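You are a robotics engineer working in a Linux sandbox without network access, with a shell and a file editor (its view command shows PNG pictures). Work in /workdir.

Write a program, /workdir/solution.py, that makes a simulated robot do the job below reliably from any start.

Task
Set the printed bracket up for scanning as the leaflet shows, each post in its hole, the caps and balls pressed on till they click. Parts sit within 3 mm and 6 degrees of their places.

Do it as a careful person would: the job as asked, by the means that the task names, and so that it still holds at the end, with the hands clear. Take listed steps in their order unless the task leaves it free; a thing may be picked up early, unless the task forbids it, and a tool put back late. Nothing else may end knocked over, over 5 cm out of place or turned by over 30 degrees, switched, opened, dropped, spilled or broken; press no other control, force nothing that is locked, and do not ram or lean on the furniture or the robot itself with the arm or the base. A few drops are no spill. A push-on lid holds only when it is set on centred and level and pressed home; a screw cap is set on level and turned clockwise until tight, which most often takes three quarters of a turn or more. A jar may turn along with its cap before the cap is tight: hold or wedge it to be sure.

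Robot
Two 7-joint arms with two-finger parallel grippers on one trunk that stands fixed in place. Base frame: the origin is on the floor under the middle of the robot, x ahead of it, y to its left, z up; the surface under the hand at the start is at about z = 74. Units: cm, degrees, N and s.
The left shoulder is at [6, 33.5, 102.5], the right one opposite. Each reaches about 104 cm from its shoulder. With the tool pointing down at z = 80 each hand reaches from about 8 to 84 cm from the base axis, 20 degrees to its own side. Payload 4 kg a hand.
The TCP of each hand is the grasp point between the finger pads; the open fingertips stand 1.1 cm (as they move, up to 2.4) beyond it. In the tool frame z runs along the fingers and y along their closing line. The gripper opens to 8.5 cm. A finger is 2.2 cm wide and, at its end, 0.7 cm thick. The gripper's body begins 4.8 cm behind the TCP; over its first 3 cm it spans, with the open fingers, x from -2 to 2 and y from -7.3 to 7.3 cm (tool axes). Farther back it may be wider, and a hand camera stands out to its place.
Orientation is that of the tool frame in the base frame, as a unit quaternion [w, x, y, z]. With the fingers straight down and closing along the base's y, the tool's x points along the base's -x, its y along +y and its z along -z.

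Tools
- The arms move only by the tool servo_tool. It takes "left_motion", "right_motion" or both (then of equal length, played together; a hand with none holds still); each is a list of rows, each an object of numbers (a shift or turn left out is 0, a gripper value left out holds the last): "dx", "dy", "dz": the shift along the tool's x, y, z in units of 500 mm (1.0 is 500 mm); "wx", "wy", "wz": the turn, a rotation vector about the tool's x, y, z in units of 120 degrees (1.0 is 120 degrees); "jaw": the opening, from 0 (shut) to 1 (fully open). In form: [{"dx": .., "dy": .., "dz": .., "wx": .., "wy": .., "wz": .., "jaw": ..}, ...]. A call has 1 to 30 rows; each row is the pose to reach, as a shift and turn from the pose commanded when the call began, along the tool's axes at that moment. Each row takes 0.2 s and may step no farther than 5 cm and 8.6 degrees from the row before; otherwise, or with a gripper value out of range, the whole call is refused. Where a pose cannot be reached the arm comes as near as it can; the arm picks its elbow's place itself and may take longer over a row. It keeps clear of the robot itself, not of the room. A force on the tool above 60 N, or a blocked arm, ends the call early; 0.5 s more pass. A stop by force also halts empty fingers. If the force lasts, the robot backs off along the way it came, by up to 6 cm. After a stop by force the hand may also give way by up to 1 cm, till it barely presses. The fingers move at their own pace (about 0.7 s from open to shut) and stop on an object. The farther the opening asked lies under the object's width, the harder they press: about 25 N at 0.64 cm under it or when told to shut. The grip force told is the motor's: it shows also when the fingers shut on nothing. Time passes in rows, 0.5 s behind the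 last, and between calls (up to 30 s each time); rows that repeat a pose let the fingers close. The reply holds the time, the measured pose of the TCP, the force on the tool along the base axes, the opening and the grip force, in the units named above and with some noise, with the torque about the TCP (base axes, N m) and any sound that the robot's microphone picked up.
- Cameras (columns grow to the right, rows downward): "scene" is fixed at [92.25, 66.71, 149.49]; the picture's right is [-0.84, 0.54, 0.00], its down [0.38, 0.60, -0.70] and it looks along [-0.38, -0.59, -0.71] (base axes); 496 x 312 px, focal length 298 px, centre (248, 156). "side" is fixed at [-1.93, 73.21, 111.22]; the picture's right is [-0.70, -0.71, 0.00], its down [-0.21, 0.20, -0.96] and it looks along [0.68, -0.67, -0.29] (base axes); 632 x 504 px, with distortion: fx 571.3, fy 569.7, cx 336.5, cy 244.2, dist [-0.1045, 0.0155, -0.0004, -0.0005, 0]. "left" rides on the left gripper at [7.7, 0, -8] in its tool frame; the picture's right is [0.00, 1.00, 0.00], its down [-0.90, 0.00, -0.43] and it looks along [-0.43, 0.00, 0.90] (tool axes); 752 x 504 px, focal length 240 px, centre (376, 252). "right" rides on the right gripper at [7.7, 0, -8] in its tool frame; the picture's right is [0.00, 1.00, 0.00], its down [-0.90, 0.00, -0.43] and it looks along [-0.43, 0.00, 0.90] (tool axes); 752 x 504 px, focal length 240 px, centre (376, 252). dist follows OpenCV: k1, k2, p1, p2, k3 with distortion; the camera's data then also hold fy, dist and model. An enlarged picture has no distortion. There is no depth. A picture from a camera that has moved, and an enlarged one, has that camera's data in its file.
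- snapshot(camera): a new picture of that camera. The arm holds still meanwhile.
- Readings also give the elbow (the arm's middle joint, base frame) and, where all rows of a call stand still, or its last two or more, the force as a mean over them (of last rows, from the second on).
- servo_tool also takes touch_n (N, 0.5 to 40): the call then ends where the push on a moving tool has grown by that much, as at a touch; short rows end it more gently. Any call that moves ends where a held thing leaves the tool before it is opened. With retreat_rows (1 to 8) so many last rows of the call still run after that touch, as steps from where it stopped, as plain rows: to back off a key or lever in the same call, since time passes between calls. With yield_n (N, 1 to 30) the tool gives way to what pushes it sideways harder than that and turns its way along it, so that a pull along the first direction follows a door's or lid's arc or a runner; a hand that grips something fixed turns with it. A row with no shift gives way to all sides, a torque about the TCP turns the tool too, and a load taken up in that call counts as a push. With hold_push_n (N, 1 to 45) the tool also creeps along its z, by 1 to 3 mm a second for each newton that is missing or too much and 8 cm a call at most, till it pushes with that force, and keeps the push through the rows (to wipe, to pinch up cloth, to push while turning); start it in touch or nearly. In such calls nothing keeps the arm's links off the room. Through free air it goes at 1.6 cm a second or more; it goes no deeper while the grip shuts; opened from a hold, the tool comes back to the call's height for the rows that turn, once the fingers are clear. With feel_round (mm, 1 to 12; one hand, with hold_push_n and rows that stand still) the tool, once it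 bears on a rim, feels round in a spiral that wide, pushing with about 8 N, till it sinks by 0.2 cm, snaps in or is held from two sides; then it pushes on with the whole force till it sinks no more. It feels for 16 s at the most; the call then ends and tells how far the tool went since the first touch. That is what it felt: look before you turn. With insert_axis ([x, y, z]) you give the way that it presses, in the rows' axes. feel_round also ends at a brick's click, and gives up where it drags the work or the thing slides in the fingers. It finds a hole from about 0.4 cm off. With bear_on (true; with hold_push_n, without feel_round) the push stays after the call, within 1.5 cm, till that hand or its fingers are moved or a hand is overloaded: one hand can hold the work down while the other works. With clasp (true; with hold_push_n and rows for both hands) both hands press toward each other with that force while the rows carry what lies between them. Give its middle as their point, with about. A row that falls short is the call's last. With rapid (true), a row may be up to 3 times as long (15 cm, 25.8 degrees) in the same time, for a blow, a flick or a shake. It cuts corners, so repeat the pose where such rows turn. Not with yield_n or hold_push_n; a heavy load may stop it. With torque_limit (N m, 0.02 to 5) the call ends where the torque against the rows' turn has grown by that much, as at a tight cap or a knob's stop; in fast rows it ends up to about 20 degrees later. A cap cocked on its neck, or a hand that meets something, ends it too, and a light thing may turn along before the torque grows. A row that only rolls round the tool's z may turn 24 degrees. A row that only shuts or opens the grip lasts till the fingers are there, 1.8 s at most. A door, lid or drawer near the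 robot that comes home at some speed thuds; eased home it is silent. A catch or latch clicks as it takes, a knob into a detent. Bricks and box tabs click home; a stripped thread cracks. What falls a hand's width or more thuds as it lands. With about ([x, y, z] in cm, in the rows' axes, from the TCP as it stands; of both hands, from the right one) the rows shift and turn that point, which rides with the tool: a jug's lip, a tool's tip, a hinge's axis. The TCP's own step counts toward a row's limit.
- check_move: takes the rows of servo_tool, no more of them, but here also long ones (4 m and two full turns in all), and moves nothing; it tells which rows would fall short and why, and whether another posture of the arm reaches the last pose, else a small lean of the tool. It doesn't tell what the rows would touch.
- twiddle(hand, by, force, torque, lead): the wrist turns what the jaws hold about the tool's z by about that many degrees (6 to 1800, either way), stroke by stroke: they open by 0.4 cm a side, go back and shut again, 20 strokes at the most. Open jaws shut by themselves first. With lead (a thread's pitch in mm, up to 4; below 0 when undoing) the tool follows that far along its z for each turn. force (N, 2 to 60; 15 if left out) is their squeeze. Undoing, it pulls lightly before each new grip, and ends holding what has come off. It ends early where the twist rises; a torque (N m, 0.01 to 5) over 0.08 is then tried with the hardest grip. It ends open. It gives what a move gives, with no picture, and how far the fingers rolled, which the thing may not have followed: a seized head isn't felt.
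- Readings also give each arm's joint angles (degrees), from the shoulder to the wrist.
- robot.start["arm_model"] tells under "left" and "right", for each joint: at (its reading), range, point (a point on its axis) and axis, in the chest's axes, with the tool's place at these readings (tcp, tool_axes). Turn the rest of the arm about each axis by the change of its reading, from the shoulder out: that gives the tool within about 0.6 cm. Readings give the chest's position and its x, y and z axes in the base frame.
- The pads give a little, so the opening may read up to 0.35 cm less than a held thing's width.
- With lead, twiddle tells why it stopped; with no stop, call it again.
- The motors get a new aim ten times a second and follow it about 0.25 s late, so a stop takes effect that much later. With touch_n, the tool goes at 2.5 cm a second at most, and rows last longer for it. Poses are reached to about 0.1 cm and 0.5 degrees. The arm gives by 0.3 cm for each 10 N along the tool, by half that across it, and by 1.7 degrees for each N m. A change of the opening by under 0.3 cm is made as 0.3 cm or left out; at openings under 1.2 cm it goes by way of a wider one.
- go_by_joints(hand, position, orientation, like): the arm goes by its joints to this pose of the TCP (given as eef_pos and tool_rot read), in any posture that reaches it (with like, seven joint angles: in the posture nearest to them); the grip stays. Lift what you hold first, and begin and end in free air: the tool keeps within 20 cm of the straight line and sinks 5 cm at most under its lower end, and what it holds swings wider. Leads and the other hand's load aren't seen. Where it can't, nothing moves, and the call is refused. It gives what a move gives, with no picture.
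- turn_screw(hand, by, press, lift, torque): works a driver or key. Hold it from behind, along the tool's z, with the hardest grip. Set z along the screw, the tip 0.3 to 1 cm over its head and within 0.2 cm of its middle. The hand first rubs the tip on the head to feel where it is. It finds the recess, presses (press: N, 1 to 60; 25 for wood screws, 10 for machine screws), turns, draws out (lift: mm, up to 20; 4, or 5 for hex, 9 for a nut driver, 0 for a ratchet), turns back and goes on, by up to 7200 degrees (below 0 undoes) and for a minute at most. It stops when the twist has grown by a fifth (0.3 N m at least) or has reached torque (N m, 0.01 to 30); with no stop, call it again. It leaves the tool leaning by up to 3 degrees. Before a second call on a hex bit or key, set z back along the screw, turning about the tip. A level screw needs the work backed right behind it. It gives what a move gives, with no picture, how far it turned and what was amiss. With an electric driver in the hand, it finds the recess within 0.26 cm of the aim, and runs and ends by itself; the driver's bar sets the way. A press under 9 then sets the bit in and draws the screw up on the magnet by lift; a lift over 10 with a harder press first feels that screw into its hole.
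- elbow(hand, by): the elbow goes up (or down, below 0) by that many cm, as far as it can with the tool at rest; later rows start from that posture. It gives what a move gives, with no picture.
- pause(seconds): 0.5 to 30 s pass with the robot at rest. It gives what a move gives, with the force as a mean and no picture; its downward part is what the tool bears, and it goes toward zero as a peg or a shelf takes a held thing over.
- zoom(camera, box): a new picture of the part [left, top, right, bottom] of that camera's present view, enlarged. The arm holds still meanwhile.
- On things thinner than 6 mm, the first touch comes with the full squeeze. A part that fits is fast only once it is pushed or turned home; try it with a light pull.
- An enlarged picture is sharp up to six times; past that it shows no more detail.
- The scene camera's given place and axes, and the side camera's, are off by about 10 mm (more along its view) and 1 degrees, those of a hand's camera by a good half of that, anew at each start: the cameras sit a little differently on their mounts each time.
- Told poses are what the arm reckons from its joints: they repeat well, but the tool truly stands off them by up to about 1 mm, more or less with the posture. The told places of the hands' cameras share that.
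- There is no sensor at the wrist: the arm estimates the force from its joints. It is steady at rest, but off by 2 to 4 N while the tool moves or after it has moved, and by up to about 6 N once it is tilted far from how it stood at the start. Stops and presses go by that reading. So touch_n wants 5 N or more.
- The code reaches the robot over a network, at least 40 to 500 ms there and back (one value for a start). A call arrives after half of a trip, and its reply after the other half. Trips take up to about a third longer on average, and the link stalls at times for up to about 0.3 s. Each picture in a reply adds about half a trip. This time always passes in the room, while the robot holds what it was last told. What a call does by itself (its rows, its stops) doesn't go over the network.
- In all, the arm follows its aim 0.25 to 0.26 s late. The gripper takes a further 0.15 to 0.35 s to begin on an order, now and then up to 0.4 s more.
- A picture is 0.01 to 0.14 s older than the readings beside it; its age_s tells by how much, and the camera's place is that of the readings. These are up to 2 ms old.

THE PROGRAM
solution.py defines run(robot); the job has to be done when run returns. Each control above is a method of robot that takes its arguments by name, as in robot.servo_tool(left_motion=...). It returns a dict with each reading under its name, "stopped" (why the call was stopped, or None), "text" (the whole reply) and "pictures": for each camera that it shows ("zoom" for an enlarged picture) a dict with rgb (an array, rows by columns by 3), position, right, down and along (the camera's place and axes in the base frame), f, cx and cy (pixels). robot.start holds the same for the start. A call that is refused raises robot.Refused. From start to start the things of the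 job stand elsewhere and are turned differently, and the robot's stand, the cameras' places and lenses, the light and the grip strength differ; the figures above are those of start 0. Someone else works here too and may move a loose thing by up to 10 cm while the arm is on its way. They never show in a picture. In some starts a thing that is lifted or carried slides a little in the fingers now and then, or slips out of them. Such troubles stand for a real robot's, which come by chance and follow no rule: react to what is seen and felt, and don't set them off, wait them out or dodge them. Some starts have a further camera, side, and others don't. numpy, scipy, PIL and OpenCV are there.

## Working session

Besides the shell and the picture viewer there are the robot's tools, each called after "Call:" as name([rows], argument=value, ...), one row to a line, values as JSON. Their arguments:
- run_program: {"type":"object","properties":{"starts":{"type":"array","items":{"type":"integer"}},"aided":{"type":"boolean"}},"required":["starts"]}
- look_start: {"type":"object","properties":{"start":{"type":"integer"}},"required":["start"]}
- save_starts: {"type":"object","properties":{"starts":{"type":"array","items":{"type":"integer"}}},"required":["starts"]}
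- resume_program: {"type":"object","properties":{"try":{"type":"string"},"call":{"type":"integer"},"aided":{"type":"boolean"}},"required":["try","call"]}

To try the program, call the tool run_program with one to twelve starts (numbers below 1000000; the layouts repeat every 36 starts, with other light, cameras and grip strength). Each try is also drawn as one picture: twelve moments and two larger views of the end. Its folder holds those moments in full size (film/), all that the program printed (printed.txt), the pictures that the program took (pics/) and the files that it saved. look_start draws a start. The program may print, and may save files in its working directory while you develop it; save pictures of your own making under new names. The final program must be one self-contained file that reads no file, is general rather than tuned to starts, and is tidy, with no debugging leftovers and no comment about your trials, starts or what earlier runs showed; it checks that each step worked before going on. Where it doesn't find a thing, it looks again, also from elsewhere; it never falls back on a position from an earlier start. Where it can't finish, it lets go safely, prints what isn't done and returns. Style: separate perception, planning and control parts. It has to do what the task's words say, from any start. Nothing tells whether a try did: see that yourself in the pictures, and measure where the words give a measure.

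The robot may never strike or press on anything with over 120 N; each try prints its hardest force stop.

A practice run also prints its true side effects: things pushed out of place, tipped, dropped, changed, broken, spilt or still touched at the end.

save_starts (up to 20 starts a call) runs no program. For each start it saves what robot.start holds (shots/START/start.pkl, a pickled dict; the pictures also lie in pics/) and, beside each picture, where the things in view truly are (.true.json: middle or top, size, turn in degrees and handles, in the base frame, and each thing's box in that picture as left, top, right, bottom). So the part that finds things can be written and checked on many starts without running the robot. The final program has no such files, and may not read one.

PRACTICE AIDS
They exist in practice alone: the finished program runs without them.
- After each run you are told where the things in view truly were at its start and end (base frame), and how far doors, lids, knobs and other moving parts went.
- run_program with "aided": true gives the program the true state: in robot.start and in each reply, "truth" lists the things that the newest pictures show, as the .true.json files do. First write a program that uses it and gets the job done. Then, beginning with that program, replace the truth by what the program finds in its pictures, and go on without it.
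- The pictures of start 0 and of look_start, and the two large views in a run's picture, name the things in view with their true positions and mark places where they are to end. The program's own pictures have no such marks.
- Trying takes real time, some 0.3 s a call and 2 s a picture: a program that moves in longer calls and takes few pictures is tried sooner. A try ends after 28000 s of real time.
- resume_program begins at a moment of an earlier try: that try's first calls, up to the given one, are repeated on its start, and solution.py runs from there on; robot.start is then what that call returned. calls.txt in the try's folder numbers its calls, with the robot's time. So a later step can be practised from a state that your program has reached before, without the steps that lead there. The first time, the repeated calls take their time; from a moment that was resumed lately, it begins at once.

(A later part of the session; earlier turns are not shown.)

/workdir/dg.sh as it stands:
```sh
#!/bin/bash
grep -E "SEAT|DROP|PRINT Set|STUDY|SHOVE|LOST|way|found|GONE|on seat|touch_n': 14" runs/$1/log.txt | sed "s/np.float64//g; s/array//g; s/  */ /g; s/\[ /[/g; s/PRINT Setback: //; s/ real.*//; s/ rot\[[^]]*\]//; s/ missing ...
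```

Call:
run_program(starts=[50,51,52,55,58,59])

```text
start 50: the program ran to its end; ended at 2977 s after 1034 calls; force stops 0; side effects: none; picture: runs/032_start50/film.png
truly, at the start (base frame, cm): hole plate middle [66.5, -10.0, 75.0], turned -90.0 degrees; rest post middle [80.1, 31.4, 76.1], turned 131.0 degrees; rest post middle [52.4, -17.8, 76.1], turned -65.0 degrees; rest post middle [64.7, 35.6, 76.1], turned 156.0 degrees; clamp post middle [42.1, 15.2, 76.9], turned -24.0 degrees; clamp post middle [40.8, 9.4, 76.9], turned 62.0 degrees; printed bracket middle [73.5, 14.6, 75.7], turned -97.0 degrees; clamp strap middle [59.5, -40.5, 74.5], turned 13.0 degrees; long stem middle [48.2, -31.0, 79.2], turned -85.0 degrees; long stem middle [48.9, -40.2, 79.2], turned -85.0 degrees; short stem middle [71.1, -27.9, 76.5], turned 109.0 degrees; target drum middle [68.8, -38.1, 75.9], turned -177.0 degrees; clamp cap middle [48.3, 0.0, 74.8], turned 75.0 degrees; clamp cap middle [86.8, 9.8, 74.8], turned -164.0 degrees; reference ball middle [76.2, -34.3, 75.3], turned -77.0 degrees; reference ball middle [74.4, -43.1, 75.3], turned 46.0 degrees
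truly, at the end (base frame, cm): hole plate middle [66.5, -10.0, 75.0], turned -90.0 degrees; rest post middle [64.4, -14.1, 76.9], turned 65.0 degrees; rest post middle [72.8, -9.9, 76.9], turned 170.0 degrees; rest post middle [64.4, -5.8, 76.9], turned 126.0 degrees; clamp post middle [68.6, -5.7, 77.7], turned -82.0 degrees; clamp post middle [68.6, -14.2, 77.7], turned 83.0 degrees; printed bracket middle [68.4, -9.9, 79.5], turned -90.0 degrees; clamp strap middle [68.6, -9.9, 79.1], turned 90.0 degrees; long stem middle [64.4, -18.4, 79.4], turned -72.0 degrees; long stem middle [72.8, -1.6, 79.4], turned 161.0 degrees; short stem middle [60.2, -5.8, 77.3], turned 155.0 degrees; target drum middle [72.8, -18.4, 76.7], turned -136.0 degrees; clamp cap middle [68.6, -5.7, 80.4], turned 61.0 degrees; clamp cap middle [38.1, 9.1, 74.8], turned -146.0 degrees; reference ball middle [60.2, -5.8, 80.8], turned -88.0 degrees; reference ball middle [72.8, -1.6, 85.0], turned 110.0 degrees
FAILED 8 cap
15 of 16 parts are on their seats.
real 4601

start 51: the program ran to its end; ended at 1889 s after 815 calls; force stops 0; side effects: none; picture: runs/032_start51/film.png
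truly, at the start (base frame, cm): hole plate middle [64.0, 4.7, 75.0], turned -93.0 degrees; rest post middle [65.3, 47.2, 76.1], turned -18.0 degrees; rest post middle [47.8, 23.1, 76.1], turned -68.0 degrees; rest post middle [47.0, 39.5, 76.1], turned -10.0 degrees; clamp post middle [50.1, 1.3, 76.9], turned 5.0 degrees; clamp post middle [78.7, 38.0, 76.9], turned 56.0 degrees; printed bracket middle [69.6, 26.0, 75.7], turned -106.0 degrees; clamp strap middle [74.6, -16.2, 74.5], turned -146.0 degrees; long stem middle [53.1, -17.9, 79.2], turned -88.0 degrees; long stem middle [53.4, -27.1, 79.2], turned -88.0 degrees; short stem middle [59.9, -29.9, 76.5], turned 16.0 degrees; target drum middle [65.7, -23.5, 75.9], turned -89.0 degrees; clamp cap middle [59.1, 41.4, 74.8], turned 168.0 degrees; clamp cap middle [81.1, 43.3, 74.8], turned -5.0 degrees; reference ball middle [36.1, -18.1, 75.3], turned -161.0 degrees; reference ball middle [77.8, -0.4, 75.3], turned 159.0 degrees
truly, at the end (base frame, cm): hole plate middle [64.0, 4.7, 75.0], turned -93.0 degrees; rest post middle [70.3, 4.4, 76.9], turned -103.0 degrees; rest post middle [61.8, 0.6, 76.9], turned -137.0 degrees; rest post middle [62.2, 9.0, 76.9], turned -59.0 degrees; clamp post middle [66.0, 0.4, 77.7], turned 45.0 degrees; clamp post middle [66.4, 8.8, 77.7], turned 35.0 degrees; printed bracket middle [66.0, 4.7, 79.5], turned -92.0 degrees; clamp strap middle [66.2, 4.6, 79.1], turned -93.0 degrees; long stem middle [70.7, 12.8, 79.4], turned -171.0 degrees; long stem middle [61.5, -3.6, 79.4], turned -36.0 degrees; short stem middle [57.9, 9.2, 77.3], turned 38.0 degrees; target drum middle [70.0, -4.0, 76.7], turned -136.0 degrees; clamp cap middle [66.0, 0.4, 80.4], turned -17.0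 degrees; clamp cap middle [66.4, 8.8, 80.4], turned -7.0 degrees; reference ball middle [61.5, -3.6, 85.0], turned 98.0 degrees; reference ball middle [70.7, 12.8, 85.0], turned 87.0 degrees
16 of 16 parts are on their seats.
real 3150

start 52: the program ran to its end; ended at 2804 s after 960 calls; force stops 0; side effects: none; picture: runs/032_start52/film.png
truly, at the start (base frame, cm): hole plate middle [46.8, 3.8, 75.0], turned 14.0 degrees; rest post middle [67.1, 13.6, 76.1], turned 7.0 degrees; rest post middle [70.4, 7.5, 76.1], turned -113.0 degrees; rest post middle [79.8, 0.3, 76.1], turned 31.0 degrees; clamp post middle [73.6, 32.8, 76.9], turned 76.0 degrees; clamp post middle [69.1, -3.1, 76.9], turned 180.0 degrees; printed bracket middle [43.2, 30.8, 75.7], turned 76.0 degrees; clamp strap middle [68.3, -16.3, 74.5], turned -8.0 degrees; long stem middle [54.7, -22.4, 79.2], turned -88.0 degrees; long stem middle [55.0, -31.6, 79.2], turned -88.0 degrees; short stem middle [79.2, -5.1, 76.5], turned -35.0 degrees; target drum middle [45.9, -33.4, 75.9], turned -117.0 degrees; clamp cap middle [67.7, 47.3, 74.8], turned -66.0 degrees; clamp cap middle [74.0, 2.3, 74.8], turned -4.0 degrees; reference ball middle [73.6, -32.4, 75.3], turned -41.0 degrees; reference ball middle [54.1, -13.8, 75.3], turned -44.0 degrees
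truly, at the end (base frame, cm): hole plate middle [46.8, 3.8, 75.0], turned 14.0 degrees; rest post middle [51.4, 2.8, 76.9], turned 131.0 degrees; rest post middle [43.2, 0.8, 76.9], turned -129.0 degrees; rest post middle [45.3, 10.0, 76.9], turned -12.0 degrees; clamp post middle [42.2, 4.9, 77.7], turned 47.0 degrees; clamp post middle [50.4, 6.9, 77.7], turned -156.0 degrees; printed bracket middle [46.3, 5.8, 79.5], turned 14.0 degrees; clamp strap middle [46.3, 5.9, 79.1], turned 14.0 degrees; long stem middle [37.1, 7.9, 79.4], turned 138.0 degrees; long stem middle [55.4, 3.8, 79.4], turned -60.0 degrees; short stem middle [44.3, -3.3, 77.3], turned -41.0 degrees; target drum middle [53.4, 12.0, 76.7], turned 138.0 degrees; clamp cap middle [50.4, 6.9, 80.4], turned 6.0 degrees; clamp cap middle [42.2, 4.9, 80.4], turned -140.0 degrees; reference ball middle [44.3, -3.3, 80.8], turned 148.0 degrees; reference ball middle [45.8, -1.9, 77.5], turned 16.0 degrees
FAILED 15 ball
15 of 16 parts are on their seats.
real 4632

start 55: the program ran to its end; ended at 1890 s after 785 calls; force stops 0; side effects: none; picture: runs/032_start55/film.png
truly, at the start (base frame, cm): hole plate middle [42.2, 5.5, 75.0], turned -60.0 degrees; rest post middle [71.0, 29.0, 76.1], turned 65.0 degrees; rest post middle [69.7, 39.5, 76.1], turned -21.0 degrees; rest post middle [62.6, 40.1, 76.1], turned 112.0 degrees; clamp post middle [76.0, 23.8, 76.9], turned 170.0 degrees; clamp post middle [65.5, 30.4, 76.9], turned -91.0 degrees; printed bracket middle [83.6, 33.2, 75.7], turned -5.0 degrees; clamp strap middle [70.0, 1.7, 74.5], turned 105.0 degrees; long stem middle [47.9, -13.8, 79.2], turned -85.0 degrees; long stem middle [48.8, -22.9, 79.2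], turned -85.0 degrees; short stem middle [61.2, -15.3, 76.5], turned -19.0 degrees; target drum middle [58.7, -32.0, 75.9], turned 124.0 degrees; clamp cap middle [73.3, 10.5, 74.8], turned 123.0 degrees; clamp cap middle [52.7, 43.2, 74.8], turned 110.0 degrees; reference ball middle [62.8, -6.2, 75.3], turned 61.0 degrees; reference ball middle [53.5, -35.2, 75.3], turned -88.0 degrees
truly, at the end (base frame, cm): hole plate middle [42.2, 5.5, 75.0], turned -60.0 degrees; rest post middle [47.6, 8.7, 76.9], turned 64.0 degrees; rest post middle [38.3, 8.2, 76.9], turned -43.0 degrees; rest post middle [42.4, 0.8, 76.9], turned 46.0 degrees; clamp post middle [41.9, 10.2, 77.7], turned 95.0 degrees; clamp post middle [46.1, 2.9, 77.7], turned 5.0 degrees; printed bracket middle [43.9, 6.5, 79.5], turned -60.0 degrees; clamp strap middle [44.0, 6.5, 79.1], turned -60.0 degrees; long stem middle [43.5, 15.9, 79.4], turned 175.0 degrees; long stem middle [44.5, -2.8, 79.4], turned -41.0 degrees; short stem middle [34.6, 6.0, 77.3], turned 21.0 degrees; target drum middle [51.8, 1.3, 76.7], turned 71.0 degrees; clamp cap middle [46.1, 2.9, 80.4], turned 85.0 degrees; clamp cap middle [41.9, 10.2, 80.4], turned 127.0 degrees; reference ball middle [34.6, 6.0, 80.8], turned 122.0 degrees; reference ball middle [43.5, 15.9, 85.0], turned -97.0 degrees
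16 of 16 parts are on their seats.
real 3030

start 58: the program ran to its end; ended at 2475 s after 977 calls; force stops 0; side effects: none; picture: runs/032_start58/film.png
truly, at the start (base frame, cm): hole plate middle [58.6, -7.5, 75.0], turned 173.0 degrees; rest post middle [47.1, 9.9, 76.1], turned 124.0 degrees; rest post middle [71.6, 30.8, 76.1], turned 14.0 degrees; rest post middle [74.9, -3.5, 76.1], turned 129.0 degrees; clamp post middle [67.2, 43.0, 76.9], turned 1.0 degrees; clamp post middle [68.2, 7.6, 76.9], turned -175.0 degrees; printed bracket middle [69.4, 19.3, 75.7], turned -75.0 degrees; clamp strap middle [70.0, -25.0, 74.5], turned 176.0 degrees; long stem middle [50.3, -28.3, 79.2], turned -97.0 degrees; long stem middle [49.3, -37.4, 79.2], turned -97.0 degrees; short stem middle [73.0, -33.9, 76.5], turned -96.0 degrees; target drum middle [63.5, -40.7, 75.9], turned 79.0 degrees; clamp cap middle [42.2, 19.6, 74.8], turned 177.0 degrees; clamp cap middle [50.6, 32.5, 74.8], turned 33.0 degrees; reference ball middle [51.8, -21.6, 75.3], turned 123.0 degrees; reference ball middle [35.1, -26.8, 75.3], turned 90.0 degrees
truly, at the end (base frame, cm): hole plate middle [58.6, -7.5, 75.0], turned 173.0 degrees; rest post middle [57.8, -13.7, 76.9], turned -169.0 degrees; rest post middle [63.0, -5.9, 76.9], turned -25.0 degrees; rest post middle [54.7, -4.8, 76.9], turned 85.0 degrees; clamp post middle [54.2, -9.0, 77.7], turned -162.0 degrees; clamp post middle [62.6, -10.1, 77.7], turned -158.0 degrees; printed bracket middle [58.3, -9.3, 79.5], turned 173.0 degrees; clamp strap middle [58.4, -9.5, 79.1], turned 171.0 degrees; long stem middle [66.1, -14.8, 79.4], turned -123.0 degrees; long stem middle [50.6, -4.3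, 79.4], turned -45.0 degrees; short stem middle [63.6, -1.7, 77.3], turned 64.0 degrees; target drum middle [49.5, -12.6, 76.7], turned 120.0 degrees; clamp cap middle [62.6, -10.1, 80.4], turned 130.0 degrees; clamp cap middle [49.4, 0.1, 76.8], turned -6.0 degrees; reference ball middle [66.1, -14.8, 85.0], turned -180.0 degrees; reference ball middle [63.6, -1.7, 80.8], turned 158.0 degrees
FAILED 8 cap
15 of 16 parts are on their seats.
real 4344

start 59: the program ran to its end; ended at 4728 s after 1445 calls; force stops 0; side effects: none; picture: runs/032_start59/film.png
truly, at the start (base frame, cm): hole plate middle [45.1, -0.7, 75.0], turned -45.0 degrees; rest post middle [79.5, 19.1, 76.1], turned -60.0 degrees; rest post middle [55.1, 35.2, 76.1], turned 14.0 degrees; rest post middle [55.8, 44.1, 76.1], turned 5.0 degrees; clamp post middle [67.3, 6.7, 76.9], turned -157.0 degrees; clamp post middle [63.3, -1.0, 76.9], turned -76.0 degrees; printed bracket middle [68.5, 23.9, 75.7], turned -80.0 degrees; clamp strap middle [73.8, -2.0, 74.5], turned -119.0 degrees; long stem middle [55.8, -22.3, 79.2], turned -88.0 degrees; long stem middle [56.1, -31.5, 79.2], turned -88.0 degrees; short stem middle [38.4, -19.4, 76.5], turned 63.0 degrees; target drum middle [70.0, -18.6, 75.9], turned 50.0 degrees; clamp cap middle [76.4, 38.0, 74.8], turned -20.0 degrees; clamp cap middle [65.1, 34.0, 74.8], turned -108.0 degrees; reference ball middle [78.4, 12.7, 75.3], turned 50.0 degrees; reference ball middle [74.3, -23.9, 75.3], turned 168.0 degrees
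truly, at the end (base frame, cm): hole plate middle [45.1, -0.7, 75.0], turned -45.0 degrees; rest post middle [49.6, 3.8, 76.9], turned 116.0 degrees; rest post middle [46.6, -5.1, 76.9], turned -31.0 degrees; rest post middle [40.7, 0.8, 76.9], turned -129.0 degrees; clamp post middle [43.7, 3.8, 77.7], turned -171.0 degrees; clamp post middle [49.6, -2.2, 77.7], turned -150.0 degrees; printed bracket middle [46.5, 0.8, 79.5], turned -45.0 degrees; clamp strap middle [46.6, 0.8, 79.1], turned 135.0 degrees; long stem middle [49.6, -8.1, 79.4], turned -59.0 degrees; long stem middle [43.7, 9.7, 79.4], turned 48.0 degrees; short stem middle [37.7, -2.1, 77.3], turned 57.0 degrees; target drum middle [55.6, -2.2, 76.7], turned 168.0 degrees; clamp cap middle [43.7, 3.8, 80.4], turned -65.0 degrees; clamp cap middle [55.3, 20.1, 76.6], turned -139.0 degrees; reference ball middle [43.7, 9.7, 85.0], turned 9.0 degrees; reference ball middle [49.6, -8.1, 85.0], turned -1.0 degrees
FAILED 8 cap
15 of 16 parts are on their seats.
real 6632
```

```bash
cd /workdir; f() { awk "/^SEAT $2 /,/^SEAT $(($2+1)) /" runs/032_start$1/log.txt | grep -E "SEAT|DROP|PRINT Set|STUDY|SHOVE|way|found|GONE|FLIP" | sed 's/np.float64//g; s/array//g; s/  */ /g; s/\[ /[/g; s/PRINT Setback: //; s/ real.*//; s/ rot\[[^]]*\]//; s/ missing.*//; s/\([0-9]\.[0-9]\)[0-9]/\1/g; s/ at\[[^]]*\]//; s/SEAT [0-9]* //; s/ open[0-9.]*//' | cut -c1-100 | head -$3 | tr '\n' ';'; echo; echo; }; f 50 8 42; f 58 8 30; f 59 8 26
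```

```text
cap #0; way left cost2.3 tilt30 ; DROP cap 3.1 [68.8 -12.8 87.3];dropped on purpose.;cap #1; found cap[70.4 -7.1 77.2]/90; way None; STUDY cap [70.4 -7.1 77.1] 90 -> [(([62.4, -8.0, 76.8]), 180)] 0.3; way None; SHOVE [62.4 -8.0 76.8] ('right', ([60.0, -9.9 , 79.5]), ([60.8, -6.9 , 79.5]));there is no way to take a cap.;cap #2; found cap[71.1 -12. 77.2]/90; way None; STUDY cap [71.0 -11.9 77.1] 90 -> [(([71.1, -11.9, 77.2 ]), 90)] 0.4; way None; SHOVE [71.1 -11.9 77.2 ] ('right', ([71.4, -12.5, 80.4]), ([72.9, -15.2, 80.4]));there is no way to take a cap.;cap #3; found cap[71.9 -13.9 77.2]/90; way None; STUDY cap [71.8 -13.9 77.1] 90 -> [(([71.7, -13.6, 76.8]), 180)] 0.5; way None; SHOVE [71.7 -13.6 76.8] ('right', ([71.7, -13.6, 79.6 ]), ([74.3, -15.2, 79.6 ]));there is no way to take a cap.;cap #4; found cap[72.9 -13.8 76.9]/0; way right cost1.7 tilt0 ; refind cap [72.9 -13.8 76.8] GONE merit0.2/0.2; found cap[72.4 -13.7 76.9]/0; way right cost3.3 tilt0 ;the cap did not go into its seat.;cap #5; found cap[72.5 -13.8 76.9]/0; way right cost4.2 tilt10 ; STUDY cap [72.4 -13.8 76.8] 0 -> [(([72.4, -13.6, 76.7]), 176)] 0.7; way right cost9.0 tilt30 STOPOVER; FLIPPED [(0.520398009950248), (0.788652482269503)]; way right cost3.6 tilt0 ;the cap did not go into its seat.;cap #6;the cap did not go into its seat.;

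cap #0; way right cost4.2 tilt45 STOPOVER; FLIPPED [(0.55), (0.7177304964539)]; way left cost0.9 tilt0 ; DROP cap 4.7 [52.8 -6.1 85.2];dropped on purpose.;cap #1; found cap[49.5 0.3 76.8]/0; way left cost0.1 tilt0 ; STUDY cap [49.5 0.3 76.8] 0 -> [(([49.4, 0.2, 76.8 ]), 180)] 0.7; way right cost4.1 tilt45 STOPOVER; FLIPPED [(0.523880597014925), (0.776056338028169)]; way left cost0.9 tilt0 ;the cap did not go into its seat.;cap #2; found cap[49.3 0.3 76.9]/0; way left cost0.0 tilt0 ;the cap did not go into its seat.;cap #3;the cap did not go into its seat.;cap #4;the cap did not go into its seat.;cap #5; found cap[49.3 0.2 76.9]/0; way right cost0.1 tilt0 ; STUDY cap [49.2 0.2 76.8] 0 -> [(([49.3, 0.2, 77.0]), 4)] 0.7; way right cost0.9 tilt0 ;the cap did not go into its seat.;cap #6;the cap did not go into its seat.;

cap #0; way left cost1.8 tilt10 STOPOVER; refind cap [51.9 -6.1 77.2] GONE merit0.0/0.1; found cap[46.9 -3.1 77.3]/90; way None; STUDY cap [46.9 -3.0 77.2] 90 -> [] 0.2; found cap[46.8 -10.9 77.3]/90; way left cost2.1 tilt20 STOPOVER; refind cap [46.8 -10.8 77.2] GONE merit0.1/0.1; found cap[50.7 -2.6 77. ]/0;no cap is in sight.;cap #1; way right cost1.4 tilt0 ; STUDY cap [50.7 -2.6 76.9] 0 -> [] 0.3; found cap[44.8 3.8 76.9]/180;no cap is in sight.;cap #2; way None; STUDY cap [44.8 3.7 76.9] 180 -> [] 0.2; found cap[45.1 3.7 77.3]/90;no cap is in sight.;cap #3; way None; STUDY cap [45.1 3.6 77.2] 90 -> [] 0.2; found cap[44.9 3.7 77. ]/0;no cap is in sight.;
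```

```bash
cd /workdir && ls && wc -l src/*.py && cat mk.sh && cat src/d_search.py
```

```text
arm0.py
base.py
c1.py
c2.py
col.py
dbg.py
dev
dg.sh
dims.py
e1.py
e2.py
e3.py
e4.py
ed.py
ev.sh
kin.py
lg.sh
lib.py
m1.py
m2.py
m3.py
m4.py
m5.py
mk.sh
mkres.sh
mksnap.sh
mont.py
p1.py
p2.py
p3.py
p4.py
p5.py
pics
runs
s1.pkl
s2.pkl
shots
solution.py
src
src_014
src_017
src_021
src_022
src_026
start0
study.pkl
t.py
t1.py
t2.py
t3.py
tb2.py
tball.py
terr.py
tflip.py
thand.py
thard.py
tih.py
tlink.py
tpl.py
tplan.py
tplate.py
tpn.py
tpress.py
tref.py
troute.py
truth.py
tseat.py
tsh.py
tst2.py
tst3.py
tstrap.py
tstray.py
tstudy.py
tsurv.py
twhy.py
v
worlds.pkl
   110 src/a_geometry.py
   295 src/b_things.py
   251 src/c_view.py
   434 src/d_search.py
   471 src/e_plan.py
   161 src/f_control.py
   413 src/g_job.py
  2135 total
#!/bin/bash
# mk.sh [dev files...]
cd /workdir; cat src/*.py "$@" > solution.py; python -c "import ast;ast.parse(open('solution.py').read())"


# ---- finding things on the table

SURE, LIKELY, FAINT = 0.6, 0.35, 0.15   # merits of a sighting
FAR_EDGE = (86, 0, TABLE_Z), np.array([10, 26])   # the middle and half the size of the area searched for the leaflet


def outline_contrast(kind, frame, shifts, views, masks):
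    """For each shift of the frame, how much the kind's colours start at its outlines, and how many points tell."""
    total, count = np.zeros((2, len(shifts)))
    for view, mask in zip(views, masks):
        scale = view.scale(apply(frame, kind.heart))
        edges = visible_edges(Thing(kind, frame), view, spacing=max(3.0, 0.07 * kind.radius * scale), border=-200)
        edges = edges[~np.isin(edges.materials, ('any', 'ring'))]
        if len(edges.points):
            pixels = view.project(apply(frame, edges.points) + shifts[:, None])
            weight = sample(mask, pixels) * np.where(edges.materials == kind.material, 1.0, 0.5)
            offset = max(1.5, scale * np.clip(0.05 * kind.radius, 0.2, 0.45))
            total += np.sum(weight * contrast(view, edges, pixels, offset), axis=1)
            count += weight.sum(1)
    return total, count + 6


def outline_score(thing, views, masks):
    total, count = outline_contrast(thing.kind, thing.frame, np.zeros((1, 3)), views, masks)
    return max(total[0] / count[0], 0.0)


def grid_about(span, step):
    """Level shifts up to a span, which may differ along x and y."""
    ticks = [np.arange(-n, n + 1) * step for n in np.round(np.ones(2) * span / step)]
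    return np.stack(np.meshgrid(*ticks, [0.0]), -1).reshape(-1, 3)


def best_nearby(thing, span, yaws, views, masks):
    """The thing at the level shift and the turn about its heart that the views bear out best."""
    shifts = grid_about(span, np.clip(thing.kind.radius / 16, 0.2, 0.7))
    options = []
    for yaw in yaws:
        turned = thing.turned(Z, yaw).frame
        total, count = outline_contrast(thing.kind, turned, shifts, views, masks)
        evidence = total - 0.15 * count
        options.append((evidence.max(), shifted(turned, shifts[evidence.argmax()])))
    return Thing(thing.kind, max(options, key=lambda option: option[0])[1])


def share_seen(material, points, views, masks):
    """For a grid of points, the summed likeness to the material and the number of views that show each."""
    votes, count = np.zeros((2,) + points.shape[:2], np.float32)
    for view, mask in zip(views, masks):
        pixels = view.project(points)
        shown = sample(mask, pixels)
        votes += shown * sample(view.likeness(material), pixels)
        count += shown
    return votes, count


def table_grid(area, step):
    return np.stack(np.meshgrid(*[np.arange(a, b, step) for a, b in np.transpose(area)], [TABLE_Z]), -1)[:, :, 0]


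def find_table_colour(view):
    """The colour of the bare table: the commonest hue over its area, at the usual lightness."""
    pixels = view.project(table_grid(WITHIN_TABLE, 1.0))
    colours = np.log(sample(view.smooth, pixels)[sample(view.open_area([]), pixels) > 0.9] + 1)
    hues = colours[:, [0, 2]] - colours[:, [1]]
    alike = max(KDTree(hues).query_ball_point(hues[::10], 0.04), key=len)
    return np.exp(np.median(colours[alike], axis=0))


def find_table(views):
    """The lowest and the highest corner of the table top, less a narrow border."""
    grid = table_grid([(-10, -110), (140, 110)], 0.5)
    votes, count = share_seen('table', grid, views, [view.open_area([]) for view in views])
    evidence = cv2.boxFilter((votes - 0.5 * count) / (count + 0.1), -1, tuple(int(n) for n in TABLE_SIZE / 0.5))
    middle = np.clip(grid.reshape(-1, 3)[evidence.argmax(), :2],
                     WITHIN_TABLE[1] - TABLE_SIZE / 2, WITHIN_TABLE[0] + TABLE_SIZE / 2)
    return middle + np.array([[-1], [1]]) * (TABLE_SIZE / 2 - 1.5)


def blur(image, width):
    return cv2.GaussianBlur(image, (0, 0), width)


def yaws_of(kind, tilt):
    if kind is LEAFLET:
        return np.arange(-15, 16, 3)
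    period = kind.period if tilt % 180 == 0 else 360
    return np.arange(0, period or 1, 6 if kind.radius > 5 else 20)


def settle(thing, views, blockers, askew=False):
    """Fit a thing that rests on a level top, or one that may lie askew at any height."""
    may_turn = thing.kind.period > 0 or 20 < thing.tilt < 160
    spread = [0.4, 0.4, 0.4, 10, 10, 10] if askew else [0.5, 0.5, 0.03, 0, 0, 6 * may_turn]
    scale = max(view.scale(thing.centre) for view in views)
    return fit(thing, views, np.eye(3), spread, np.clip(0.45 * scale, 6, 16), blockers)


def askew_guesses(thing, views, masks, floor):
    """The thing at the few places nearby and the turns of any sort that the views bear out best."""
    kind = thing.kind
    if kind.period:
        turns = product(range(-90, 90, 15), range(-36, 37, 12), (-8, 0, 8))
    else:
        step = 15 if kind.radius > 4 else 30
        turns = product(range(0, 360, step), range(-90, 91, step), [0])
    level = grid_about(2.8, 0.4)
    shifts = np.concatenate([level + height * Z for height in np.arange(0, 4.5, 0.4)])
    options = []
    for angles in turns:
        axes = thing.frame[:3, :3] @ Rotation.from_euler('XYZ', angles, degrees=True).as_matrix()
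        frame = pose(thing.centre, axes) @ pose(-np.array(kind.heart))
        frame = shifted(frame, (floor - lowest(frame, kind.corners)) * Z)
        total, count = outline_contrast(kind, frame, shifts, views, masks)
        evidence = total - 0.15 * count
        options.append((evidence.max(), shifted(frame, shifts[evidence.argmax()])))
    return [Thing(kind, frame) for _, frame in sorted(options, key=lambda option: -option[0])[:10]]


def right_way_round(thing, view, blockers):
    """A cap or a lying part, turned end for end if a close view bears that out better."""
    if (abs(thing.tilt - 90) > 10 and thing.kind is not CAP) or thing.kind.period or view.scale(thing.centre) < 30:
        return thing
    fits = [settle(start, [view], blockers) for start in (thing, thing.end_for_end())]
    return fits[1][0] if fits[1][1] > fits[0][1] + 0.02 else thing


def face_stripe(plate, views):
    """The plate, turned round if its stripe shows on the other side."""
    def stripe_seen(frame):
        band = [[(x, y, 0) for x in np.linspace(-9, 9, 19)] for y in np.linspace(-9.7, -7.3, 9)]
        return sum(sample(view.likeness('amber') * view.open_area([]), view.project(apply(frame, band))).max(0).sum()
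                   for view in views)
    return Thing(PLATE, max(plate.frame, plate.frame @ pose(rotation=turn(Z, 180)), key=stripe_seen))


def is_over(block, points):
    return np.all(np.abs(apply(inverse(block.frame), points)[..., :2]) < block.kind.corners.max(0)[:2], axis=-1)


class World:
    """What is known of the table: the things that stand loose on it, and the parts already seated."""

    def __init__(self, loose=(), seated=(), table=WITHIN_TABLE):
        self.loose = list(loose)
        self.seated = list(seated)
        self.table = table
        self.carried = None   # the kind of the part that a hand holds
        self.refuted = []     # things that a closer look did not bear out

    def without(self, thing):
        """The world less one loose thing; without the plate, what is seated on it stays where it was."""
        loose = [other for other in self.loose if other is not thing]
        if thing.kind is PLATE:
            return World(loose + self.seated_things(), [], self.table)
        return World(loose, self.seated, self.table)

    def all_of(self, kind):
        return [thing for thing in self.loose if thing.kind is kind]

    @property
    def plate(self):
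        return next(iter(self.all_of(PLATE)), None)

    def seated_things(self):
        return [Thing(seat.kind, seat.frame(self.plate)) for seat in self.seated if self.plate]

    def things(self):
        return self.loose + self.seated_things()

    def next_to_take(self, kind):
        """The loose parts of a kind; if some lie on the plate, where they are in the way, only those."""
        things = self.all_of(kind)
        return [thing for thing in things if self.plate and is_over(self.plate, thing.centre)] or things

    def missing(self, kind):
        due = 1 if kind in SURROUNDINGS else sum(seat.kind is kind and seat not in self.seated for seat in SEATS)
        return due - len(self.all_of(kind)) - (kind is self.carried)

    def floor(self, points):
        """The height of the table, plate or rack under each point."""
        height = np.full(points.shape[:-1], TABLE_Z)
        for block in self.loose:
            if block.kind.holes:
                height[is_over(block, points)] = apply(block.frame, block.kind.holes[0])[2]
        return height

    def in_hole(self, thing):
        return thing.tilt < 5 and thing.frame[2, 3] < self.floor(thing.centre[None])[0] - PEG_LENGTH / 2

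    def masks(self, kind, views, racks=False):
        """For each view, where no known thing could be taken for this kind; racks count only if asked."""
        alike = [thing for thing in self.things() if (thing.kind is DRUM and kind is BALL)
                 or (thing.kind.material == kind.material and (racks or kind.holes or not thing.kind.holes))]
        alike += [Thing(LEAFLET, shifted(leaflet.frame, shift)) for leaflet in self.all_of(LEAFLET)
                  for shift in circle(0.9, count=4)]
        return [view.open_area(alike) * (kind is LEAFLET or view.over(self.table)) for view in views]

    def seeds(self, kind, tilt, views, masks):
        """Frames at which the views agree on a patch of the kind's material, each with how far it may be off."""
        resting = kind.resting(tilt)
        if kind is LEAFLET:
            middle, span = FAR_EDGE
            return [(shifted(resting, middle), span)]
        size = np.linalg.norm(apply(resting, kind.corners)[:, :2], axis=1).max() / 2
        step = np.clip(size / 4, 0.3, 1.0)
        floor = table_grid(self.table, step)
        if kind in PARTS:
            floor[..., 2] = self.floor(floor)
        votes, count = share_seen(kind.material, floor + apply(resting, kind.heart), views, masks)
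        share = votes / (count + 0.3)
        patch = blur(share, size / step) - 0.6 * blur(share, 2.5 * size / step)
        peaks = (patch == cv2.dilate(patch, np.ones((7, 7)))) & (patch > 0.03)
        order = np.argsort(-patch[peaks])[:self.missing(kind) + (2 if size > 2 else 5)]
        return [(shifted(resting, point), 0.6 + 0.8 * size) for point in floor[peaks][order]]

    def hole_seeds(self, kind, views, masks):
        """Frames of a pegged part in the holes over which the views show its material."""
        blocks = [block for block in self.loose if block.kind.holes]
        feet = np.array([apply(block.frame, hole) - PEG_LENGTH * Z for block in blocks for hole in block.kind.holes])
        if not len(feet):
            return []
        votes, count = share_seen(kind.material, feet[None] + kind.heart, views, masks)
        share = votes[0] / (count[0] + 0.3)
        return [(pose(feet[i]), 0.2) for i in np.argsort(-share)[:10] if share[i] > 0.3]

    def candidates(self, kind, tilt, views):
        """Things of this kind that the views may show at this tilt, each with a merit from 0 to 1."""
        masks = self.masks(kind, views)
        found = []
        seeds = self.seeds(kind, tilt, views, self.masks(kind, views, racks=True))
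        if kind.has_peg and tilt == 0:
            seeds += self.hole_seeds(kind, views, masks)
        for frame, span in seeds:
            thing = Thing(kind, frame)
            around = thing.centre + grid_about(span, np.min(span) / 2)
            worth = [min(view.scale(thing.centre), 15) * sample(mask, view.project(around)[None]).mean() ** 2
                     for view, mask in zip(views, masks)]
            chosen = [i for i in np.argsort(worth)[::-1][:8 if kind is LEAFLET else 4] if worth[i] > 0.2]
            some, their_masks = [views[i] for i in chosen], [masks[i] for i in chosen]
            thing = best_nearby(thing, span, yaws_of(kind, tilt), some, their_masks)
            if outline_score(thing, some, their_masks) > 0.1:
                found.append(self.appraise(face_stripe(thing, some) if kind is PLATE else thing, some, their_masks))
        return found

    def appraise(self, thing, views, masks, trust=0.0, askew=False):
        """Fit a thing to the views; its merit joins what the edges say and what the colours say, or else trust."""
        known = self.things()
        thing, support = settle(thing, views, known, askew)
        if any(map(thing.overlaps, known)):
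            return 0.0, thing
        return np.sqrt(max(outline_score(thing, views, masks), trust) * support), thing

    def doubt(self, thing):
        """What is taken off a sighting's merit for the times that the like of it proved false."""
        return 0.1 * sum(other.kind is thing.kind and abs(other.tilt - thing.tilt) < 30
                         and np.linalg.norm(other.centre - thing.centre) < thing.kind.radius for other in self.refuted)

    def search(self, views, kinds=SURROUNDINGS + PARTS, least=LIKELY + 0.1):
        """Look in the views for every thing of these kinds whose place is not known."""
        for kind in kinds:
            found = []
            for tilt in kind.tilts:
                if len(apart([item for item in found if item[0] > SURE])) < self.missing(kind):
                    found += [(merit - self.doubt(seen), seen) for merit, seen in self.candidates(kind, tilt, views)]
            self.loose += apart([item for item in found if item[0] > least])[:max(self.missing(kind), 0)]

    def refind(self, thing, view):
        """Bring a loose thing's pose up to date from a view; forget it and return False if it is gone."""
        others = self.without(thing)
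        masks = others.masks(thing.kind, [view])
        yaws = np.arange(0, 360, 15) if thing.kind is BALL and thing.tilt > 20 else [0]
        starts = [thing, best_nearby(thing, 0.8, yaws, [view], masks)]
        trust = 0.4 if thing.kind.material == LONG_RACK.material and self.in_hole(thing) else 0.22
        found = [others.appraise(start, [view], masks, trust) for start in starts]
        merit, seen = max(found, key=lambda item: item[0] + 0.15 * (thing.kind is PLATE and item is found[0]))
        if merit > LIKELY:
            thing.frame = right_way_round(seen, view, others.things()).frame
        else:
            self.loose.remove(thing)
            self.refuted.append(thing)
        return merit > LIKELY

    def study(self, thing, views):
        """From close views of several sides, find how a fallen part lies, on a level top or against other things."""
        self.loose.remove(thing)
        kind, masks = thing.kind, self.masks(thing.kind, views)
        floor = self.floor(thing.centre + grid_about(2, 1)).min()
        resting = [(merit + 0.08, seen) for tilt in kind.tilts for merit, seen in self.candidates(kind, tilt, views)]
        askew = [self.appraise(guess, views, masks, askew=True) for guess in askew_guesses(thing, views, masks, floor)]
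        askew = [(merit, seen) for merit, seen in askew
                 if not any(np.less(difference(kind, seen.frame, other.frame), (0.8, 3)).all() for _, other in resting)]
        merit, seen = max(resting + askew, key=lambda item: item[0])
        if merit > LIKELY + 0.05:
            self.loose.append(Thing(kind, seen.frame, astray=True))
        else:
            self.refuted.append(thing)

    def update(self, view, target=None):
        """Check the target, if any, and each loose thing that a wide view shows well; search for those that moved."""
        for thing in list(self.loose):
            others = [other for other in self.things() if not other.kind.holes
                      and np.linalg.norm(other.centre - view.eye) < np.linalg.norm(thing.centre - view.eye)]
            pixels = view.project(0.7 * thing.skin + 0.3 * thing.centre)[None]
            shown, bare = (sample(image, pixels).mean() for image in (view.open_area(others), view.likeness('table')))
            in_plain_sight = thing.kind is not LEAFLET and shown > 0.85 and view.scale(thing.centre) > 6
            if thing is target or (in_plain_sight and bare > 0.6):
                self.refind(thing, view)
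        self.search([view])


def apart(found):
    """The things among (merit, thing) pairs that overlap no better one, the best first."""
    kept = []
    for _, thing in sorted(found, key=lambda item: -item[0]):
        if all(np.linalg.norm((thing.centre - other.centre)[:2]) > 0.7 * thing.kind.radius for other in kept):
            kept.append(thing)
    return kept


# ---- calibrating a hand's camera

def sight_holes(view, plate):
    """The plate's holes that a view shows and their places in the picture, found with a rough camera pose."""
    mask = view.open_area([])
    seen = best_nearby(plate, 4.2, (-3, 0, 3), [view], [mask])
    seen, _ = fit(seen, [view], np.eye(3), [1, 1, 1, 0, 0, 2], 10)
    seen, support = fit(seen, [view], np.eye(3), [0.5, 0.5, 0.5, 1, 1, 1], 3)
    pixels = view.project(apply(seen.frame, HOLES))
    shown = (sample(mask, pixels[None])[0] > 0.9) & (support > 0.7)
    return np.array(HOLES)[shown], pixels[shown]


def remount(views, mount):
    for view in views:
        view.frame = view.tool @ mount


def calibrate(views, told):
    """From one hand's views, two of them over the plate: the camera's true mount and the plate, or None."""
    guesses = []
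    for depth in (0, -1.6, 1.6):
        mount = told @ pose(depth * Z)
        remount(views, mount)
        guesses += [(*found, mount) for view in views[:2] for found in World().candidates(PLATE, 0, [view])]
    if not guesses:
        return None
    _, plate, rough = max(guesses, key=lambda guess: guess[0])
    remount(views, rough)
    sightings = [(view, *sight_holes(view, plate)) for view in views]
    sightings = [sighting for sighting in sightings if len(sighting[1]) >= 10]
    spread = np.array([1.0] * 3 + [0.8] * 3 + [2, 2, 0.03, 0.05, 0.05, 3])

    def unpack(values):
        return rough @ nudge(values[:6] * spread[:6]), plate.frame @ nudge(values[6:] * spread[6:])

    def misses(values):
        mount, frame = unpack(values)
        rows = [values]
        for view, holes, pixels in sightings:
            as_seen = apply(view.frame @ inverse(view.tool @ mount) @ frame, holes)
            rows.append((view.project(as_seen) - pixels).ravel() / (0.1 * view.scale(plate.centre)))
        return np.concatenate(rows)

    solution = least_squares(misses, np.zeros(12), loss='soft_l1')
    if len(sightings) < 3 or np.std(solution.fun[12:]) > 1:
        return None
    mount, frame = unpack(solution.x)
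    remount(views, mount)
    return mount, Thing(PLATE, frame)


# ---- close looks at the held part and the fixture

def first_unless_bettered(fits, least):
    """The thing of the first fit, or of another that is clearly better borne out; None below the least support."""
    thing, support = max(fits, key=lambda item: item[1] + 0.1 * (item is fits[0]))
    return thing if support > least else None


def find_in_hand(held, view, blockers):
    """Fit a held part, which may have slid or turned in the plane of the pads; None if it doesn't show."""
    kind, closing = held.kind, view.tool[:3, 1]
    level = unit(np.cross(closing, Z))
    axes = np.stack([level, closing, np.cross(level, closing)], 1)
    pivot = apply(view.tool, (0, 0, fingertip(kind.width) - 1.1))
    slides = grid_about((0.6, 1.5), 0.15)[:, [0, 2, 1]]
    mask = view.open_area([])
    starts = []
    for angle in range(-24, 25, 6):
        turned = pose(pivot, turn(closing, angle)) @ shifted(held.frame, -pivot)
        scores = np.divide(*outline_contrast(kind, turned, slides @ axes.T, [view], [mask]))
        scores -= np.linalg.norm(slides * [0.2, 0, 0.04], axis=1) + 0.003 * abs(angle)
        starts.append((scores.max(), shifted(turned, axes @ slides[scores.argmax()])))
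    slid = max(starts, key=lambda item: item[0])[1]

    def fitted(start, spread=(0.06, 0.1, 0.1, 1, 2, 2)):
        return fit(start, [view], axes, spread, 20, blockers)

    fits = [fitted(held)]
    if kind is BALL:
        rolled = [fitted(held.turned(level, angle), (0.06, 0.1, 0.1, 5, 2, 5)) for angle in (0, -10, 10)]
        fits = [max(fits + rolled, key=lambda item: item[1])]
    if kind is REST_POST:
        fits.append(fitted(held.end_for_end()))
    fits += [fitted(Thing(kind, frame), (0.1, 0.1, 0.3, 1, 5, 3))
             for frame in (slid, shifted(held.frame, -0.4 * Z), shifted(held.frame, -0.8 * Z))]
    return first_unless_bettered(fits, 0.2)


def find_plate_nearby(world, view, held=()):
    """Fit the plate in a close view; None if it is not about where it was."""
    fits = []
    for shift in [0 * X, *circle(0.7, count=6)]:
        start = Thing(PLATE, shifted(world.plate.frame, shift))
        blockers = [*held, *(Thing(seat.kind, seat.frame(start)) for seat in world.seated)]
        fits.append(fit(start, [view], np.eye(3), [0.3, 0.3, 0.1, 0.1, 0.1, 0.5], 20, blockers))
        if fits[-1][1] > 0.75:
            return fits[-1][0]
    return fits[0][0] if fits[0][1] > 0.45 else None


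def find_on_seat(world, seat, view):
    """Fit a part that should stand on its seat, or nearly; None if it doesn't show there."""
    plate = find_plate_nearby(world, view) or world.plate
    others = [Thing(other.kind, other.frame(plate)) for other in world.seated if other is not seat]
    starts = [(0, [0.1, 0.1, 0.1, 1, 1, 1], max(0.2 * view.scale(plate.centre), 4)),
              (seat.kind.entry, [0.4, 0.4, 0.4, 8, 8, 3], 20)]
    fits = [fit(Thing(seat.kind, shifted(seat.frame(plate), height * Z)), [view], np.eye(3), spread, reach, others)
            for height, spread, reach in starts]
    thing = first_unless_bettered(fits, 0.45)
    return thing and Thing(seat.kind, world.plate.frame @ inverse(plate.frame) @ thing.frame)
```

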